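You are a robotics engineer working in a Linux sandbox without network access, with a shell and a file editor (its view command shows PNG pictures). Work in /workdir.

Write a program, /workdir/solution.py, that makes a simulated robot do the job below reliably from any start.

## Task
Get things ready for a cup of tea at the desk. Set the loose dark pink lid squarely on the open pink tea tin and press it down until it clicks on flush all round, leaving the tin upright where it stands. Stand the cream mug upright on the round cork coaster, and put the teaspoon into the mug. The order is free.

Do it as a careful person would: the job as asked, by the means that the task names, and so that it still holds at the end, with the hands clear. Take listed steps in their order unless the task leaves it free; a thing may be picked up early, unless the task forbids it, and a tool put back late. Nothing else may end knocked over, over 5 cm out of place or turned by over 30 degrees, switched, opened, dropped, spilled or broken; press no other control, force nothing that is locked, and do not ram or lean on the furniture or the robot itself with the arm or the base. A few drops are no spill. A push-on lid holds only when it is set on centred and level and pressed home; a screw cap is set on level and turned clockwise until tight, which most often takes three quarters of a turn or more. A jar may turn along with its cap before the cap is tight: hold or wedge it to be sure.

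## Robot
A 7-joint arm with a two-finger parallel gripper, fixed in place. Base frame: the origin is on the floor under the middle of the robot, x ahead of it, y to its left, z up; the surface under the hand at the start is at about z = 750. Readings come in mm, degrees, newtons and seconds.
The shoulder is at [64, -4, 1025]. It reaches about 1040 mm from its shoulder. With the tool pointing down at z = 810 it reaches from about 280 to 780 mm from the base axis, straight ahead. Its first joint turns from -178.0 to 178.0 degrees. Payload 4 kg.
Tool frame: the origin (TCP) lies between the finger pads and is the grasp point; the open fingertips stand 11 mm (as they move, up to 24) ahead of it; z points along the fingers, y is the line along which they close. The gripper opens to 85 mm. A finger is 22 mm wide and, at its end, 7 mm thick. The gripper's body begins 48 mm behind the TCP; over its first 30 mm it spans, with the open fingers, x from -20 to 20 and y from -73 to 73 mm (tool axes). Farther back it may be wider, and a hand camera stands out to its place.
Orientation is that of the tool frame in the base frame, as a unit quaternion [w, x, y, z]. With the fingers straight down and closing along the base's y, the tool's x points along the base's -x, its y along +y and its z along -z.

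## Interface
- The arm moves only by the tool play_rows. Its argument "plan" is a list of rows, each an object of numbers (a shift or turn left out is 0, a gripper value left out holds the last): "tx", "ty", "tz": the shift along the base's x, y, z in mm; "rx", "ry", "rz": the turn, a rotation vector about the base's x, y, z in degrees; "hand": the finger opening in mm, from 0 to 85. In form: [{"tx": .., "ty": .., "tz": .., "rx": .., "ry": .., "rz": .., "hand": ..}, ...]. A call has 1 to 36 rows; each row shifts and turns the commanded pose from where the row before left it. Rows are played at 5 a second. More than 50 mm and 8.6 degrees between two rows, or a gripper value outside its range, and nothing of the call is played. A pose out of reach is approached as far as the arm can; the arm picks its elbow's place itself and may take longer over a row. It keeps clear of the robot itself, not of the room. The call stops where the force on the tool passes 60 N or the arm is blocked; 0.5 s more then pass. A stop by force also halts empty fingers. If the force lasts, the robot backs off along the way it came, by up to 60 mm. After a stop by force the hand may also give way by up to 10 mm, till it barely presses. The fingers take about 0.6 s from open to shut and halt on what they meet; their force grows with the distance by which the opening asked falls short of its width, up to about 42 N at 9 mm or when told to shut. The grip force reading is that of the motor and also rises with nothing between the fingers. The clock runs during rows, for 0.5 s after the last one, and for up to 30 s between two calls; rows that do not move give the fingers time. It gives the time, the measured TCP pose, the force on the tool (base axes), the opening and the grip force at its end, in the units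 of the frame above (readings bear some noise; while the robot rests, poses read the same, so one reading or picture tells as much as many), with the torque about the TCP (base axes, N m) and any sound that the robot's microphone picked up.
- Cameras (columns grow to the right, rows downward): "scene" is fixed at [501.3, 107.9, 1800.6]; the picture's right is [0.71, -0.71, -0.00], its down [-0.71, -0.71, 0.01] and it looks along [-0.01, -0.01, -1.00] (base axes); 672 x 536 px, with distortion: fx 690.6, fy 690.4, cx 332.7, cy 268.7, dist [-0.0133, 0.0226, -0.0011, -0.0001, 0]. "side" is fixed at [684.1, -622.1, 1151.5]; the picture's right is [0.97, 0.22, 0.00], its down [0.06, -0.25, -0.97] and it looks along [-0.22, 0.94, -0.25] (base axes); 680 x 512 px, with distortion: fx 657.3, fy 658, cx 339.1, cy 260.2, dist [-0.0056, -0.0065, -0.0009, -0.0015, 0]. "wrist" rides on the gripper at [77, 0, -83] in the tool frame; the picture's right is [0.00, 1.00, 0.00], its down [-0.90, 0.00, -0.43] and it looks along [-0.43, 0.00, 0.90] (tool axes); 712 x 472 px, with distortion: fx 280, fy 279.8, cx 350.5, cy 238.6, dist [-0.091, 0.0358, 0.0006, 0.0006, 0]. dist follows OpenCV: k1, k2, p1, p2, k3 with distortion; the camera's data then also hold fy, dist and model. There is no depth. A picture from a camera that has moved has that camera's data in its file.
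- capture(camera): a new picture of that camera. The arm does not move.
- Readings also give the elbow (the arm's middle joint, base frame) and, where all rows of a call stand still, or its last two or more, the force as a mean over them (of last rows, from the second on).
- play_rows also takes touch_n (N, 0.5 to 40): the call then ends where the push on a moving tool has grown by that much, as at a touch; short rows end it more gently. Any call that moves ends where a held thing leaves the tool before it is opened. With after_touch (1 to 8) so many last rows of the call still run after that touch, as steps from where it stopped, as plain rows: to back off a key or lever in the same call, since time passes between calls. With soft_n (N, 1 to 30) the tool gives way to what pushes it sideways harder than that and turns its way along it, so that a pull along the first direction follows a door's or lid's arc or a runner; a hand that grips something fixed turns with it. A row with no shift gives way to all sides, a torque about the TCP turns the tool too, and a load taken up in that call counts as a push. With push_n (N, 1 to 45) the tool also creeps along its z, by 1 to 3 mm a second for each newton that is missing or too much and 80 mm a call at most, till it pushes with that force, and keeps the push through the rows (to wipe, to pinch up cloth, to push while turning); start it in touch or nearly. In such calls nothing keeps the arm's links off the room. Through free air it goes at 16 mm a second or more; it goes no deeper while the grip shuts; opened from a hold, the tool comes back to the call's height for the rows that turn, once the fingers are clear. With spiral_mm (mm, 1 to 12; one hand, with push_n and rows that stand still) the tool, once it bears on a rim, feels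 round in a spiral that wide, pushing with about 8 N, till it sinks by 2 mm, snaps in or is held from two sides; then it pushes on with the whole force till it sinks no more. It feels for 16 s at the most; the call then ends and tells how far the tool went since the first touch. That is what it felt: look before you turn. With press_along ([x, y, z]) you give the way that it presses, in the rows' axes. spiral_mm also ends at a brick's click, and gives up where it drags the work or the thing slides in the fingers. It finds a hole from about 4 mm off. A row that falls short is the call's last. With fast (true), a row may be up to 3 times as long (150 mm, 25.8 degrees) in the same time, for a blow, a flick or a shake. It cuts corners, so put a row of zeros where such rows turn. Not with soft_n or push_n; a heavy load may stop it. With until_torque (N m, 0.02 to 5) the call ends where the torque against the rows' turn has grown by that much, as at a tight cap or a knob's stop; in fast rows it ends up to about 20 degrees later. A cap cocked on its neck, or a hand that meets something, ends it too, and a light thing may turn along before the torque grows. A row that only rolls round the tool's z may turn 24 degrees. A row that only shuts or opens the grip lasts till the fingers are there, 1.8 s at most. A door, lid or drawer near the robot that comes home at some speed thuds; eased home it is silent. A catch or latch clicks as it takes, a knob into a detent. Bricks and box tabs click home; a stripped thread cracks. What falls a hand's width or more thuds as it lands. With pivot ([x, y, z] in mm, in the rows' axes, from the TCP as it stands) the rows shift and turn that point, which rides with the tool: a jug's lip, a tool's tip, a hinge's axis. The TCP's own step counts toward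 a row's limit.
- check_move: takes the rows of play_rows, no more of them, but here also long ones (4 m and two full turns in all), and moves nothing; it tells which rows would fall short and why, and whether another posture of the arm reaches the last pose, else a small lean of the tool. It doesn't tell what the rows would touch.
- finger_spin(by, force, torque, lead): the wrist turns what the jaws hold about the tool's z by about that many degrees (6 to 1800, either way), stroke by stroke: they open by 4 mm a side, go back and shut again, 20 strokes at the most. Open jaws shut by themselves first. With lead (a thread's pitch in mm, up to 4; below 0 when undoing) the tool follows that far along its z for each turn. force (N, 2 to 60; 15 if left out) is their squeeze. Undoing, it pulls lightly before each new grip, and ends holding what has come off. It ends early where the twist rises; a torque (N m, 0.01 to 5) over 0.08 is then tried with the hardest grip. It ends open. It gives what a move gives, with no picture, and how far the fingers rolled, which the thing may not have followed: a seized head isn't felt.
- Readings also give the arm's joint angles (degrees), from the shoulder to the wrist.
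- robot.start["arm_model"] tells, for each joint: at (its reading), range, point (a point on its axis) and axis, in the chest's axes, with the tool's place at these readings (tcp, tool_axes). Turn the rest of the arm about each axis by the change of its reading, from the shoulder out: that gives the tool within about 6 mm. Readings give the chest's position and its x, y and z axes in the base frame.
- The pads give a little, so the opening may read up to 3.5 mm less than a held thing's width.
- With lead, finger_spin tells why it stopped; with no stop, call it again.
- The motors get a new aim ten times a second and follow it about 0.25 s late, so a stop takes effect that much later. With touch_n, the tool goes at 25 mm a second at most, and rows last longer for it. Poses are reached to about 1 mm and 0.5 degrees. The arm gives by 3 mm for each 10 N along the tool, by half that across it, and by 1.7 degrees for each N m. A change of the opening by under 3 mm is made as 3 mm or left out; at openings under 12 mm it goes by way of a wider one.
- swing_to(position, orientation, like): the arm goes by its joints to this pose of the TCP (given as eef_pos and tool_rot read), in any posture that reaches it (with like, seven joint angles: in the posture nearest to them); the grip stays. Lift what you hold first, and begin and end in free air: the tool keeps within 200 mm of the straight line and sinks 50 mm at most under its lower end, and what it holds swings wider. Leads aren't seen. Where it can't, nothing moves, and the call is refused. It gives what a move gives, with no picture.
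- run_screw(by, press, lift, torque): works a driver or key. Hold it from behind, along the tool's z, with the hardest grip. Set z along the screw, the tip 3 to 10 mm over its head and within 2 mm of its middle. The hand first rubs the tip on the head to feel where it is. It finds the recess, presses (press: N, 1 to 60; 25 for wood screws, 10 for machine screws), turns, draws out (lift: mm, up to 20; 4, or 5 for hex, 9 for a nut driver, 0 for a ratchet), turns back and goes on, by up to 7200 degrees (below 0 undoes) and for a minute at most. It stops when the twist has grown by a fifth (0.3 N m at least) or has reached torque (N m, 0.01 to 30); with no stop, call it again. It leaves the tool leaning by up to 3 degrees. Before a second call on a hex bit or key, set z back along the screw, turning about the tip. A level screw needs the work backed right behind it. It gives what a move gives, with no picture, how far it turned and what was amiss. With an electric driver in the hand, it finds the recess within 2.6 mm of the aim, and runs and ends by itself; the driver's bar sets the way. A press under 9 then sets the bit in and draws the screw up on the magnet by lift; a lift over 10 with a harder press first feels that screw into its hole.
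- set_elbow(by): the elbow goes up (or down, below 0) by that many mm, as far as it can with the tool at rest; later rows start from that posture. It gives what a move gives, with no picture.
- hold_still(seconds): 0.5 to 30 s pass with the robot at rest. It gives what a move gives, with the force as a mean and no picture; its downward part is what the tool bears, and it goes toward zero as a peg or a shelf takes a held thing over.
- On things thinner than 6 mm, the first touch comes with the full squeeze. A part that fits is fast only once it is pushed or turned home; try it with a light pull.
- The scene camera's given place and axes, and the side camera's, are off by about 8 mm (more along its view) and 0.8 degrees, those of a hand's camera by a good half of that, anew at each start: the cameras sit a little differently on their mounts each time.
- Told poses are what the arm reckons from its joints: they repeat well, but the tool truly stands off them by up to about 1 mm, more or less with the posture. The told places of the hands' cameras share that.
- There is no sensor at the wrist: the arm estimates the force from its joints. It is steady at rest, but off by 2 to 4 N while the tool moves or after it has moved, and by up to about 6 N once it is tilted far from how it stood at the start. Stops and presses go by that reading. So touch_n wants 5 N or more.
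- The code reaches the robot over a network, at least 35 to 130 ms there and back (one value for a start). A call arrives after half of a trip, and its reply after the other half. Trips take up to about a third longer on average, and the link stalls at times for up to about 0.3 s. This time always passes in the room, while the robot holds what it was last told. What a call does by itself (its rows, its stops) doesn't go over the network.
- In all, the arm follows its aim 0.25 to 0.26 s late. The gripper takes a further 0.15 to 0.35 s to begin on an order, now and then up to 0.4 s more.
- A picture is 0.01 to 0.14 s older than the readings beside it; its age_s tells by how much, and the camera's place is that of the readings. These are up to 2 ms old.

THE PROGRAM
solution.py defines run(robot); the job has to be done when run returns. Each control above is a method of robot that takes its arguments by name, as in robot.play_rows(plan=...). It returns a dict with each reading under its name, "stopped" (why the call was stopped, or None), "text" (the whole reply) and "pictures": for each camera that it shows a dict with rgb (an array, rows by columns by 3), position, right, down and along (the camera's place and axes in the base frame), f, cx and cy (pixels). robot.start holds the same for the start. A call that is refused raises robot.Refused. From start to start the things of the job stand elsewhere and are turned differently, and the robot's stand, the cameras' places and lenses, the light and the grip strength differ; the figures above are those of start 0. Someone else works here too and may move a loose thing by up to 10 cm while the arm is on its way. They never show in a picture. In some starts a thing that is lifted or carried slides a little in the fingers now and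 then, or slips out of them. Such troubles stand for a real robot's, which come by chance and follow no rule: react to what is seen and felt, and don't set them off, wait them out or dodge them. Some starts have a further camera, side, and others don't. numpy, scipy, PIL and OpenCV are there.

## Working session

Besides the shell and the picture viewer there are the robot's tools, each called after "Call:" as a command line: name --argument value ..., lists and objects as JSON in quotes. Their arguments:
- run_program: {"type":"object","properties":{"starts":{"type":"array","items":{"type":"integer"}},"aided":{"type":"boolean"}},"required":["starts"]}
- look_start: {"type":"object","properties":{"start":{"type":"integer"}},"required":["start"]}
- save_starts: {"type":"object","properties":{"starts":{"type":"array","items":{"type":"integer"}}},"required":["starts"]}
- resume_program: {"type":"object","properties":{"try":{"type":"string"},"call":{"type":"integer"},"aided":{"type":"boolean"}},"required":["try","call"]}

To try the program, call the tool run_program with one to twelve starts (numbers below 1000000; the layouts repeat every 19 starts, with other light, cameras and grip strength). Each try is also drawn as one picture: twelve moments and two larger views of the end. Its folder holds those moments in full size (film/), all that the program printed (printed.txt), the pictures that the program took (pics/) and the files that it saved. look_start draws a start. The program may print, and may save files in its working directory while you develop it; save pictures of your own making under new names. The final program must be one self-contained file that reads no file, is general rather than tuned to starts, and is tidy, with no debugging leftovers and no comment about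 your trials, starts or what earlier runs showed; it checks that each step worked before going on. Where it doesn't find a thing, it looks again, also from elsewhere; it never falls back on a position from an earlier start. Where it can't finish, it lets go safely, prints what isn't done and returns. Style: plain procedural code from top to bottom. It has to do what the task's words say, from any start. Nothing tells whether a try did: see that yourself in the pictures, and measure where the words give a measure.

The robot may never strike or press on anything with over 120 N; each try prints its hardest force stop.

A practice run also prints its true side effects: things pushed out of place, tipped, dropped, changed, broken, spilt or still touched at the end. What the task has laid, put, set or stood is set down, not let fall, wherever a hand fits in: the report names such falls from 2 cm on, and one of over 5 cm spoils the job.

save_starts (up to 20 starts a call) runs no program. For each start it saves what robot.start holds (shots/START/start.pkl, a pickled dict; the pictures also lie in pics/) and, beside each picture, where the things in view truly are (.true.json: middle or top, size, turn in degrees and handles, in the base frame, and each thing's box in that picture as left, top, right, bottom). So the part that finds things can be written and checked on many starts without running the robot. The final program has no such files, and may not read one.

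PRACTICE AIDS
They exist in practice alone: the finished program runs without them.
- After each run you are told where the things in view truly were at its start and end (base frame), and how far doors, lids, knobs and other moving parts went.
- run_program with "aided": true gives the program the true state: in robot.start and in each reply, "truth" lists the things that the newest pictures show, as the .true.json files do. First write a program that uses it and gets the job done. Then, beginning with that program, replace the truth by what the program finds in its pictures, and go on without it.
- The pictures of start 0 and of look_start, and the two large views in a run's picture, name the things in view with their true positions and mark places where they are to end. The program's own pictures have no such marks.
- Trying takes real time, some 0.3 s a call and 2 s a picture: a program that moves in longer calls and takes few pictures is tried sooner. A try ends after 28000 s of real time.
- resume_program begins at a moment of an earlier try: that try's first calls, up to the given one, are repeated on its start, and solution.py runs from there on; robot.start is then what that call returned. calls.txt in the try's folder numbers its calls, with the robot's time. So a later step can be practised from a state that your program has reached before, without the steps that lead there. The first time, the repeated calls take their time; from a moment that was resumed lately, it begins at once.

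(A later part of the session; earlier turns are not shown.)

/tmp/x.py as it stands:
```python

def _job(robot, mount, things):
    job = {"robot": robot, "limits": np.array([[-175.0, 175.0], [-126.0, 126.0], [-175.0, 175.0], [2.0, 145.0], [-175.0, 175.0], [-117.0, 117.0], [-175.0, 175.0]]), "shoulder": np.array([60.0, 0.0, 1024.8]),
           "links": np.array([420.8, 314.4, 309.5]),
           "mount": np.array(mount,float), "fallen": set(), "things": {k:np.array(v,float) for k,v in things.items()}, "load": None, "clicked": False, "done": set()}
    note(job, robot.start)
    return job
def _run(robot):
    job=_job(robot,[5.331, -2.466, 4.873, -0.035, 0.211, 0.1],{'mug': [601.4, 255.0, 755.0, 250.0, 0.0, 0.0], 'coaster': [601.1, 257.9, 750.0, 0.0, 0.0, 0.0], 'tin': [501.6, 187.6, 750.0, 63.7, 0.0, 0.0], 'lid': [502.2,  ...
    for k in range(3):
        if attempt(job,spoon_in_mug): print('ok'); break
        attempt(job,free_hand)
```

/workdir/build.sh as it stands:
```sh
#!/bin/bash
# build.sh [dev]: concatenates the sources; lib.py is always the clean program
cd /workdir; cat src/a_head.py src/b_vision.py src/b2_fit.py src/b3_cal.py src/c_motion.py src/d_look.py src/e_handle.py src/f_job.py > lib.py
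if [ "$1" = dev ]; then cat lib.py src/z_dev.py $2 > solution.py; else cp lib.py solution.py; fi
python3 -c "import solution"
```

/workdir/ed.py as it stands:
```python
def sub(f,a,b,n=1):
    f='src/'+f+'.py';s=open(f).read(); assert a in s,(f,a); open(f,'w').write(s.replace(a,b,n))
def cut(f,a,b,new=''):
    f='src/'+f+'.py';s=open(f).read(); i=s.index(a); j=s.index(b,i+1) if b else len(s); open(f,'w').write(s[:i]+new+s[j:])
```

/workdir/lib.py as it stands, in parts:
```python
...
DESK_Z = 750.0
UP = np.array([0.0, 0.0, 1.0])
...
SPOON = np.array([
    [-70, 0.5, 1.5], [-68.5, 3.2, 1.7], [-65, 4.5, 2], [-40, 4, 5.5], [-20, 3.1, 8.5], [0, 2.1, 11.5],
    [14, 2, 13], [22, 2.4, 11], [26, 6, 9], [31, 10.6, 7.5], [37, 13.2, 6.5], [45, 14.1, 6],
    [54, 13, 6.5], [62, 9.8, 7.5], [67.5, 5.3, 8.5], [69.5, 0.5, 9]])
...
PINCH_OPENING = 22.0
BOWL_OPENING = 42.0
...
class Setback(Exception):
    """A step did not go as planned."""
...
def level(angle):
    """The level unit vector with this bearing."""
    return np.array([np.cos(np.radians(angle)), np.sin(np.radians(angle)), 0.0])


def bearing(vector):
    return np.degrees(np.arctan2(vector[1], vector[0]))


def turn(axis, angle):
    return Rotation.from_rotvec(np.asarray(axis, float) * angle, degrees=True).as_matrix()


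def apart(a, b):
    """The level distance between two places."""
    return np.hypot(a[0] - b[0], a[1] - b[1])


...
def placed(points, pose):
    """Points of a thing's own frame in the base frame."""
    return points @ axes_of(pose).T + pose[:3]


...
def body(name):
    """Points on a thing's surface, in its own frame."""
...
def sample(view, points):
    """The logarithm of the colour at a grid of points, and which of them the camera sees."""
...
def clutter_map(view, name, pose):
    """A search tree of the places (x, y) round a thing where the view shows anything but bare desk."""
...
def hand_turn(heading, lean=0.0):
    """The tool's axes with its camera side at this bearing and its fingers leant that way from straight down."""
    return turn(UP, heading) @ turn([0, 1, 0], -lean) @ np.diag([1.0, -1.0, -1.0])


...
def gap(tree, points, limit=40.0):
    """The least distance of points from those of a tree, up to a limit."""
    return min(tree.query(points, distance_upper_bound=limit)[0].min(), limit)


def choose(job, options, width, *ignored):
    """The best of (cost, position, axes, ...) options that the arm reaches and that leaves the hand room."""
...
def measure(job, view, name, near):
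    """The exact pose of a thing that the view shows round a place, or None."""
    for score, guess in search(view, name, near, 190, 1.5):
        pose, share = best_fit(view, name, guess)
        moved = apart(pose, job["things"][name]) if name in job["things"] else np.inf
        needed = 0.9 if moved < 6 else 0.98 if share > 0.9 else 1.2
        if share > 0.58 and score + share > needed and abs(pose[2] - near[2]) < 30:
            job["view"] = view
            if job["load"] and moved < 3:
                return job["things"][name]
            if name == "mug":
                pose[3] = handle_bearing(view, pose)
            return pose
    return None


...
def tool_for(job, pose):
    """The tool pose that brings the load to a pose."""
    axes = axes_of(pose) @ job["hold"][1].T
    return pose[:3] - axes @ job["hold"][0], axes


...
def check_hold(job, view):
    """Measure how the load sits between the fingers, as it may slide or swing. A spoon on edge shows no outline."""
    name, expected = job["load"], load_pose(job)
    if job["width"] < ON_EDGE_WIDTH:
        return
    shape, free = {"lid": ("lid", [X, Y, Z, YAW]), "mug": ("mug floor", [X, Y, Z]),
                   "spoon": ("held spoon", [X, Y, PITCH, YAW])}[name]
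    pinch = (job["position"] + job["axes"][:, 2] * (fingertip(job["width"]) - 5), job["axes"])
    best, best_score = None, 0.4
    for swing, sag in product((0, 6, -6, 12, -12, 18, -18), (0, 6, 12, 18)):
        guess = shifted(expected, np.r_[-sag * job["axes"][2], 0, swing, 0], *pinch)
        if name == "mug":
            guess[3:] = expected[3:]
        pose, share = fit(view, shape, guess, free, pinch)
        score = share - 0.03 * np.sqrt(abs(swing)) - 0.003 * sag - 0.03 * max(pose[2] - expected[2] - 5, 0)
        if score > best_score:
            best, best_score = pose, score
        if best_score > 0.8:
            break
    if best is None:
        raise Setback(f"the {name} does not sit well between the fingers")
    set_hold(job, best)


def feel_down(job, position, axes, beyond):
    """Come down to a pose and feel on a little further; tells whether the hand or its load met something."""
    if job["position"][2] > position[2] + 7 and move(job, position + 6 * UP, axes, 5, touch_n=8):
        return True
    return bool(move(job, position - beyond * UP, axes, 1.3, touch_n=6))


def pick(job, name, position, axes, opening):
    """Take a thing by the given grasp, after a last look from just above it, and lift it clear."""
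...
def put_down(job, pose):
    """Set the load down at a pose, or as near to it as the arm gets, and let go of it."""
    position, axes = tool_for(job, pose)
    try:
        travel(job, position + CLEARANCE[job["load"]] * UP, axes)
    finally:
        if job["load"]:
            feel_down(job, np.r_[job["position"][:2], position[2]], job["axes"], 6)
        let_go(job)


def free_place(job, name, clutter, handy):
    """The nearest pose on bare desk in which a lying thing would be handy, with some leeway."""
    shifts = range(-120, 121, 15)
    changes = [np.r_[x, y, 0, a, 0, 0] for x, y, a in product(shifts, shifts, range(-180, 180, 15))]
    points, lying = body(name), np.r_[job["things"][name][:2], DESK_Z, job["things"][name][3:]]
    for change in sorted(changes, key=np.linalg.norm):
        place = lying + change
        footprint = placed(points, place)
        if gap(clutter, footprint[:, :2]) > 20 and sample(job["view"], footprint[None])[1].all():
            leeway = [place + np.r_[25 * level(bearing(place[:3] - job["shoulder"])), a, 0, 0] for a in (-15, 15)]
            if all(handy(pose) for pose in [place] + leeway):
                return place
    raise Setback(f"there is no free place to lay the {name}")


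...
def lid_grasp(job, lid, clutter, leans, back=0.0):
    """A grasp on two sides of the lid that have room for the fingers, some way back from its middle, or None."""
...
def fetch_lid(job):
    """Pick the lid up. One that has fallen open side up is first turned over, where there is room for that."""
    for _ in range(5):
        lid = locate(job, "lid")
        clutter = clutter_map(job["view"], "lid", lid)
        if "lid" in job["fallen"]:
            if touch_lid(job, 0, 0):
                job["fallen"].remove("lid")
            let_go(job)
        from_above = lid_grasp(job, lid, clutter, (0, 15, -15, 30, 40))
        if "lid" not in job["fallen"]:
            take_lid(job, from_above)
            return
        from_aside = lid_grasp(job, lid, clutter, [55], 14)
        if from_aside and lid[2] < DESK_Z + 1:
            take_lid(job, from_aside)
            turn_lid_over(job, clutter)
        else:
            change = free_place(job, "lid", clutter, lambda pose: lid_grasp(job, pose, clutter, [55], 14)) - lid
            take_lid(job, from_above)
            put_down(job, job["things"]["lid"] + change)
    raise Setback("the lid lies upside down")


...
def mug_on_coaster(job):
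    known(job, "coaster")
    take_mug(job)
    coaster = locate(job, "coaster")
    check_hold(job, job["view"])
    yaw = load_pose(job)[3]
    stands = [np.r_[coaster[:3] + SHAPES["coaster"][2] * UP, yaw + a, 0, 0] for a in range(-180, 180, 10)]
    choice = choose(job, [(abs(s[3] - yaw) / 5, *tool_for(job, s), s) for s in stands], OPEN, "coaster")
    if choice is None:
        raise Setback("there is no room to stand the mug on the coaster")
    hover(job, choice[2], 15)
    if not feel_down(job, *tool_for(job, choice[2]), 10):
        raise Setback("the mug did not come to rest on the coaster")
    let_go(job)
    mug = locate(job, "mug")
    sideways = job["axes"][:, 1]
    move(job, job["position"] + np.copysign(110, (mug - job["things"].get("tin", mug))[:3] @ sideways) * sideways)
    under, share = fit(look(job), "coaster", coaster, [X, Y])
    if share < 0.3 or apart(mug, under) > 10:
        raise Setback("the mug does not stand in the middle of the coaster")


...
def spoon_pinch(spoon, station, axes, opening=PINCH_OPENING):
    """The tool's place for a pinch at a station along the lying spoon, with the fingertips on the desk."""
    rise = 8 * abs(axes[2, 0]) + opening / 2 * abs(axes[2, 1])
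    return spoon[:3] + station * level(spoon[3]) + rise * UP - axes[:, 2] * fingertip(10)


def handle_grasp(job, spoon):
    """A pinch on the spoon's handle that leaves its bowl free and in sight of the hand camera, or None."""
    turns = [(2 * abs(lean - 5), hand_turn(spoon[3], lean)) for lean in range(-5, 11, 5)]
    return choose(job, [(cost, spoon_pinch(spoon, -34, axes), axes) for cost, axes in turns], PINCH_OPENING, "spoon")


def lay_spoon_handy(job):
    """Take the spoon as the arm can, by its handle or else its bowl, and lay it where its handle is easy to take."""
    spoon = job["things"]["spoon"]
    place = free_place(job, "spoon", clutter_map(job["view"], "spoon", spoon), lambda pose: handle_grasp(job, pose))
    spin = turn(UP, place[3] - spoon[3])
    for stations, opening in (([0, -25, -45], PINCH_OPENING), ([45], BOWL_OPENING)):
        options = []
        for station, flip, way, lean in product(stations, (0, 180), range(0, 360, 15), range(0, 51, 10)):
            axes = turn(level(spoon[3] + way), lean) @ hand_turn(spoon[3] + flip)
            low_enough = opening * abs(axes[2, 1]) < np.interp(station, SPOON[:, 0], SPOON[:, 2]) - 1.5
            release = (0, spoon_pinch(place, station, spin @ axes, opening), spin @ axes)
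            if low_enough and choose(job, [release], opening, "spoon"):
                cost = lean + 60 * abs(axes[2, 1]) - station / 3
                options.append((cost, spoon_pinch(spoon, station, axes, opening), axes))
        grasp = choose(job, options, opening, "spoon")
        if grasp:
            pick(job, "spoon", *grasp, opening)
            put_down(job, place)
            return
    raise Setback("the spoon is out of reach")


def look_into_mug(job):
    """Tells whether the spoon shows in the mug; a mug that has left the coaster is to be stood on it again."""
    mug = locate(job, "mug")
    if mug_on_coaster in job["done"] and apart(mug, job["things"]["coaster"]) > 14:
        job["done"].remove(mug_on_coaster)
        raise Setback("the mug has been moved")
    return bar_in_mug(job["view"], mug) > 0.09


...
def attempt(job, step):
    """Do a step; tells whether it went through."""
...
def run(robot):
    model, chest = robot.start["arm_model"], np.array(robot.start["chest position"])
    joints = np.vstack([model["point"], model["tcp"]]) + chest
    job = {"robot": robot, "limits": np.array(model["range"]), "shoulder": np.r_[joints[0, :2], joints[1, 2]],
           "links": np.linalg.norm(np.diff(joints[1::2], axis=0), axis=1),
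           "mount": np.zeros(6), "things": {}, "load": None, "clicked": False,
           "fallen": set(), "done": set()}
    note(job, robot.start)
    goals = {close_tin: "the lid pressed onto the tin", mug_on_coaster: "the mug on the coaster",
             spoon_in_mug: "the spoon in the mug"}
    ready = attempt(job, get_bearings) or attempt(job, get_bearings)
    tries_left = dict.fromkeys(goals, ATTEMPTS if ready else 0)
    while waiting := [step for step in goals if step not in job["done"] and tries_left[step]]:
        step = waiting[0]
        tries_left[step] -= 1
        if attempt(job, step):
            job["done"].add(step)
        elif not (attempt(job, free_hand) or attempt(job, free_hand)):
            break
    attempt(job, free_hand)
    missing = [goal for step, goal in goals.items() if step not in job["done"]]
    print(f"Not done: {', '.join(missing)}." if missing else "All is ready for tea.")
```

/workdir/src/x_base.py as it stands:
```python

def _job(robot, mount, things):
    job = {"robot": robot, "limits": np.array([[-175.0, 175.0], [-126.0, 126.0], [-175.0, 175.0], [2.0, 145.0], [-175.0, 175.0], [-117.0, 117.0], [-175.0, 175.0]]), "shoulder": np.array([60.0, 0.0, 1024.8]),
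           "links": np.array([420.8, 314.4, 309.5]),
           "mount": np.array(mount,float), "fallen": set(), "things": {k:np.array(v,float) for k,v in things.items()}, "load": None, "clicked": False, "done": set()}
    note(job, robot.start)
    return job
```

View /workdir/v/a.png

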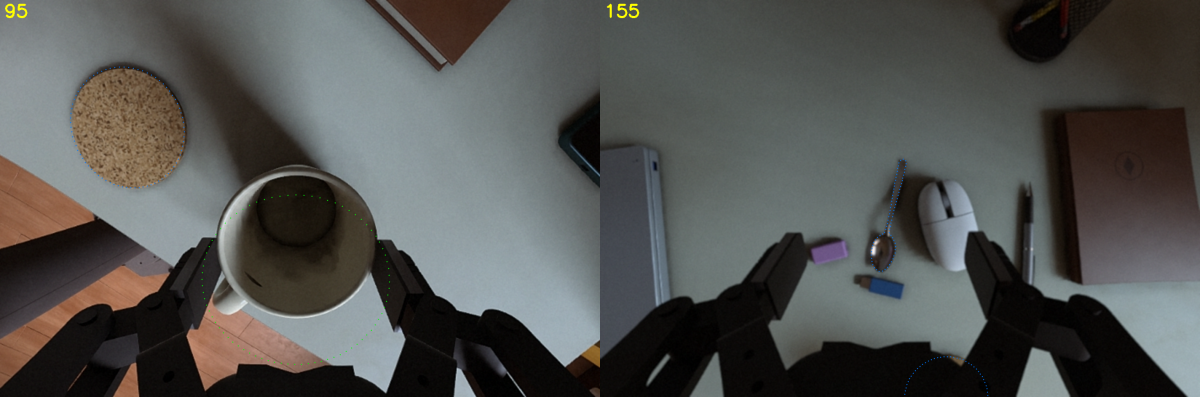

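```bash
cd /workdir && python3 - <<'E'
from ed import *
sub('e_handle','best, best_score = None, 0.4\n','best, best_score = (expected, 0.62) if name == "mug" else (None, 0.4)\n')
sub('e_handle','position[2]], job["axes"], 6)','position[2]], job["axes"], 20)')
sub('f_job','if not feel_down(job, *tool_for(job, choice[2]), 10):','if not feel_down(job, *tool_for(job, choice[2]), 25):')
cut('e_handle','def free_place',None,'''def free_place(job, name, handy):
    """A pose on bare desk in which a lying thing would be handy: near it, or else near where it was first seen."""
    shifts, points, now = range(-120, 121, 15), body(name), job["things"][name]
    changes = [np.r_[x, y, 0, a, 0, 0] for x, y, a in product(shifts, shifts, range(-180, 180, 15))]
    for view, site in ((job["view"], now), job["first seen"][name]):
        clutter = clutter_map(view, name, site)
        for change in sorted(changes, key=np.linalg.norm):
            place = np.r_[site[:2], DESK_Z, now[3:]] + change
            footprint = placed(points, place)
            if gap(clutter, footprint[:, :2]) > 20 and sample(view, footprint[None])[1].all():
                leeway = [np.r_[25 * level(bearing(place[:3] - job["shoulder"])), a, 0, 0] for a in (-15, 15)]
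                if all(handy(place + error, clutter) for error in [0] + leeway):
                    return place
    raise Setback(f"there is no free place to lay the {name}")


''')
sub('d_look','''            job["view"] = view
''','''            job["view"] = view
            job["first seen"].setdefault(name, (view, pose.copy()))
''')
sub('f_job','"fallen": set(), "done": set()}','"first seen": {}, "fallen": set(), "done": set()}')
sub('f_job','''            change = free_place(job, "lid", clutter, lambda pose: lid_grasp(job, pose, clutter, [55], 14)) - lid
''','''            change = free_place(job, "lid", lambda pose, around: lid_grasp(job, pose, around, [55], 14)) - lid
''')
cut('f_job','def lay_spoon_handy','def look_into_mug','''def any_pinch(job, spoon):
    """The easiest pinch on the spoon, by its handle or else by its bowl: position, axes and opening."""
    for stations, opening in (([0, -25, -45], PINCH_OPENING), ([45], BOWL_OPENING)):
        options = []
        for station, flip, way, lean in product(stations, (0, 180), range(0, 360, 15), range(0, 51, 10)):
            axes = turn(level(spoon[3] + way), lean) @ hand_turn(spoon[3] + flip)
            slant = abs(axes[2, 1])
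            if opening * slant < np.interp(station, SPOON[:, 0], SPOON[:, 2]) - 1.5:
                options.append((lean + 60 * slant - station / 3, spoon_pinch(spoon, station, axes, opening), axes))
        grasp = choose(job, options, opening, "spoon")
        if grasp:
            return *grasp, opening
    raise Setback("the spoon is out of reach")


def lay_spoon_handy(job):
    """Take the spoon in any way that the arm can, and lay it where its handle is easy to take."""
    spoon = job["things"]["spoon"]
    position, axes, opening = any_pinch(job, spoon)

    def handy(pose, _):
        spin = turn(UP, pose[3] - spoon[3])
        release = (0, pose[:3] + spin @ (position - spoon[:3]), spin @ axes)
        return handle_grasp(job, pose) and choose(job, [release], opening, "spoon")

    place = free_place(job, "spoon", handy)
    pick(job, "spoon", position, axes, opening)
    put_down(job, place)


''')
E
sed -i 's/"fallen": set(), /"fallen": set(), "first seen": {}, /' src/x_base.py; ./build.sh dev
cat > t61.py <<'E'
import os,sys,time,pickle,glob; os.environ['OMP_NUM_THREADS']='1'
import lib; from lib import *
np.set_printoptions(precision=0,suppress=True)
def J(things): return {"limits": np.array([[-175.0, 175.0], [-126.0, 126.0], [-175.0, 175.0], [2.0, 145.0], [-175.0, 175.0], [-117.0, 117.0], [-175.0, 175.0]]), "shoulder": np.array([60.0, 0.0, 1024.8]),"links": np.array([420.8, 314.4, 309.5]),"things":things,"load":None,"view":None,"first seen":{}}
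out=[]
lib.pick=lambda j,n,p,a,o:out.append('lean %.0f slant %.2f op %d'%(np.degrees(np.arccos(-a[2,2])),a[2,1],o)); lib.put_down=lambda j,p:out.append(p[[0,1,3]])
for r in sorted(glob.glob('runs/024_*')+glob.glob('runs/017_start17')+glob.glob('runs/021_start3[36]')):
    V={v['n']:v for v in pickle.load(open(r+'/views.pkl','rb'))}; L=open(r+'/log.txt').read().split('\n'); job=J({}); last=None
    for a,b in zip(L,L[1:]):
        if 'look pic' in a and 'search spoon' in b:
            v=V[int(a.split()[-1])]; job['things']=dict(v['things']); near=np.r_[v['origin'][:2],750]
            p=measure(job,v,'spoon',near)
            if p is None or apart(p,near)>15 or (last is not None and apart(p,last)<5): continue
            job['things']['spoon']=last=p
            if handle_grasp(job,p): continue
            t=time.time(); out.clear()
            try: lay_spoon_handy(job)
            except Setback as e: out.append(e)
            print(r[5:],v['n'],p[[0,1,3]],*out,'%.0fs'%(time.time()-t))
E
python3 t61.py
```

```text
021_start33 166 [ 483.  592. -165.] lean 10 slant 0.00 op 22 [ 453.  562. -165.] 1s
024_start102 115 [ 379.  515. -120.] lean 0 slant 0.00 op 22 [394. 515. -90.] 0s
024_start109 114 [ 483.  593. -165.] lean 10 slant 0.00 op 22 [ 453.  563. -165.] 1s
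024_start109 155 [ 716.  528. -154.] lean 30 slant 0.00 op 22 [ 453.  563. -169.] 8s
```

```bash
cd /workdir && cat src/x_base.py > /tmp/x.py && python3 - >> /tmp/x.py <<'E'
import pickle,numpy as np,base64,zlib
from scipy.spatial.transform import Rotation as R
V={v['n']:v for v in pickle.load(open('runs/024_start109/views.pkl','rb'))}; v=V[149]
ax=R.from_matrix(np.column_stack([v[k] for k in ("right","down","along")]))
m=np.r_[ax.inv().apply(v['origin']-v['position']),(ax.inv()*R.from_matrix(v['axes'])).as_rotvec(degrees=True)].tolist()
print(f'''def _run(robot):
    import base64,zlib
    job=_job(robot,{m},{ {k:p.tolist() for k,p in v['things'].items()} })
    job["first seen"]["spoon"]=(_pk.loads(zlib.decompress(base64.b64decode({base64.b64encode(zlib.compress(pickle.dumps(V[111])))!r}))),np.array([483,593,750,-165,0,0.]))
    for k in range(3):
        if attempt(job,spoon_in_mug): print('ok'); break
        attempt(job,free_hand)
''')
E
./build.sh dev /tmp/x.py
```

```text
(no output)
```

Call:
resume_program --try "024_start109" --call 146

```text
start 109: the program ran to its end; ended at 327 s after 53 calls; force stops 0; side effects: none; picture: runs/025_start109/film.png
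truly, at the start (base frame, mm): tea tin middle [421.0, 311.0, 806.0], turned -145.0 degrees; mug middle [779.0, 119.0, 797.0], turned -85.0 degrees; coaster middle [585.0, 340.0, 753.0], turned -172.0 degrees; teaspoon middle [484.0, 592.0, 757.0], turned -166.0 degrees; wide desk drawer key middle [551.0, 178.0, 685.0], turned to -0.0 degrees (shut 0.0, open 90.0); lid middle [452.0, 453.0, 759.0], turned -45.0 degrees
truly, at the end (base frame, mm): tea tin middle [422.0, 312.0, 806.0], turned -145.0 degrees; mug middle [600.0, 330.0, 803.0], turned -36.0 degrees; coaster middle [585.0, 340.0, 753.0], turned -172.0 degrees; teaspoon middle [585.0, 354.0, 823.0], turned -61.0 degrees; lid middle [422.0, 312.0, 857.0], turned -55.0 degrees; memory stick middle [642.0, 482.0, 754.0], turned 25.0 degrees; wide desk drawer key middle [551.0, 178.0, 685.0], turned to -0.0 degrees (shut 0.0, open 90.0); mouse battery cover middle [736.0, 449.0, 777.0], turned -37.0 degrees; mouse middle [750.0, 467.0, 759.0], turned -37.0 degrees; pen middle [799.0, 375.0, 755.0], turned 35.0 degrees; eraser middle [635.0, 557.0, 755.0], turned -37.0 degrees; left mouse button middle [754.0, 495.0, 775.0], slid to -0.0 (shut 0.0, open 1.0); scroll wheel middle [766.0, 489.0, 773.0], turned to 0.0 degrees (shut 0.0, open 360.0); right mouse button middle [776.0, 479.0, 775.0], slid to -0.0 (shut 0.0, open 1.0); notebook cover middle [920.0, 311.0, 767.0], turned to -0.0 degrees (shut 0.0, open 170.0); leather notebook middle [918.0, 312.0, 758.0], turned -49.0 degrees
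truly, parts that move: wide desk drawer key turns from 0 (shut) to 90 (open) degrees: -0 at the start, -0 to -0 on the way, -0 at the end; small desk drawer slides from 0 (shut) to 340 (open) mm: 0 at the start, 0 to 0 on the way, 0 at the end; notebook cover turns from 0 (shut) to 170 (open) degrees: -0 at the start, -0 to -0 on the way, -0 at the end; right mouse button slides from 0 (shut) to 1 (open) mm: -0 at the start, -0 to -0 on the way, -0 at the end; scroll wheel turns from 0 (shut) to 360 (open) degrees: 0 at the start, 0 to 0 on the way, 0 at the end; left mouse button slides from 0 (shut) to 1 (open) mm: -0 at the start, -0 to 0.5 on the way, -0 at the end; wide desk drawer slides from 0 (shut) to 340 (open) mm: 0 at the start, 0 to 0 on the way, 0 at the end; laptop lid turns from 0 (shut) to 110 (open) degrees: -0 at the start, -0 to -0 on the way, -0 at the end
ok
```

```bash
cd /workdir; grep -l "did not get where" runs/0*/log.txt; python3 - <<'E'
import re,glob,numpy as np
lim=np.array([[-175.0, 175.0], [-126.0, 126.0], [-175.0, 175.0], [2.0, 145.0], [-175.0, 175.0], [-117.0, 117.0], [-175.0, 175.0]])
for r in sorted(glob.glob('runs/02[145]_*')):
    t=open(r+'/log.txt').read()
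    J=np.array([[int(x) for x in m.split()] for m in re.findall(r' J \[([^\]]*)\]',t)])
    F=np.array([[float(x) for x in m.split(',')] for m in re.findall(r' F \[([^\]]*)\]',t)])
    m=np.minimum(J-lim[:,0],lim[:,1]-J).min(0)
    sn=[l for l in t.split('\n') if 'snap' in l]; 
    print(r[5:],m.astype(int),'Fmax %.0f'%np.linalg.norm(F,axis=1).max(),'presses',t.count('push_n'),'bar',re.findall(r'bar_in_mug (\S+)',t)[-4:])
E
```

```text
runs/008_start1/log.txt
runs/010_start6/log.txt
runs/014_start11/log.txt
runs/014_start15/log.txt
runs/018_start0/log.txt
runs/018_start10/log.txt
runs/018_start3/log.txt
021_start21 [ 97  65 124  11 146  -1  58] Fmax 46 presses 1 bar []
021_start28 [109  54 135  27 123  29  79] Fmax 47 presses 1 bar ['0.042', '0.135', '0.437']
021_start33 [110  54 140  29 104  32  47] Fmax 47 presses 1 bar ['0.032', '0.122', '0.367']
021_start35 [109  54 135  31 119  34  59] Fmax 47 presses 1 bar ['0.110', '0.043', '0.100', '0.434']
021_start36 [110  49 116  18 100  12  29] Fmax 48 presses 1 bar ['0.029', '0.099', '0.258']
021_start37 [108  68 144  31 144  35  67] Fmax 48 presses 1 bar ['0.045', '0.044', '0.046', '0.049']
024_start100 [109  56 127  31 134  29 103] Fmax 47 presses 1 bar ['0.101', '0.321']
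024_start101 [111  51 126  28 113  31  76] Fmax 47 presses 1 bar ['0.118', '0.214']
024_start102 [105  54 135  25  85  28  33] Fmax 48 presses 1 bar ['0.178', '0.321']
024_start103 [103  64 131  33 122  39  83] Fmax 48 presses 1 bar ['0.153', '0.383']
024_start104 [109  54 146  27 115  35  70] Fmax 46 presses 1 bar ['0.108', '0.306']
024_start105 [ 81  60 134  34 127  28  72] Fmax 47 presses 1 bar ['0.107', '0.262']
024_start106 [109  61 120  32 131  28 103] Fmax 46 presses 1 bar ['0.085', '0.414']
024_start107 [105  60 143  38 126  27  81] Fmax 47 presses 1 bar ['0.129', '0.314']
024_start108 [ 95  59 137  32 115  37  43] Fmax 48 presses 1 bar ['0.120', '0.474']
024_start109 [110  54 138  14 135  15  44] Fmax 48 presses 1 bar ['0.032', '0.039', '0.045', '0.033']
024_start110 [ 87  68 127  30 124  28  72] Fmax 48 presses 1 bar ['0.038', '0.035', '0.099', '0.410']
024_start111 [110  54 141  23 123  28  57] Fmax 46 presses 1 bar ['0.025', '0.086', '0.277']
025_start109 [ 97  54 140  32 123  27  48] Fmax 5 presses 0 bar ['0.029', '0.102', '0.225']
```

```bash
cd /workdir && ./build.sh && awk 'length>120{print FNR": "length}' solution.py; grep -n -i -E "open\(|pickle|truth|debug|trial|start [0-9]|runs" solution.py; grep -n "print(" solution.py; md5sum solution.py
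```

```text
318:            trial = shifted(pose, values @ moves, *frame)
319:            return ((project(view, placed(points[used], trial)) - pixels) * across).sum(1)
327:    """The way that the mug's handle points: where a bar in the colour of the rim runs out from the wall."""
1110:        print(f"Setback: {trouble}")
1136:    print(f"Not done: {', '.join(missing)}." if missing else "All is ready for tea.")
f706df1797272452394ce278584014db  solution.py
```

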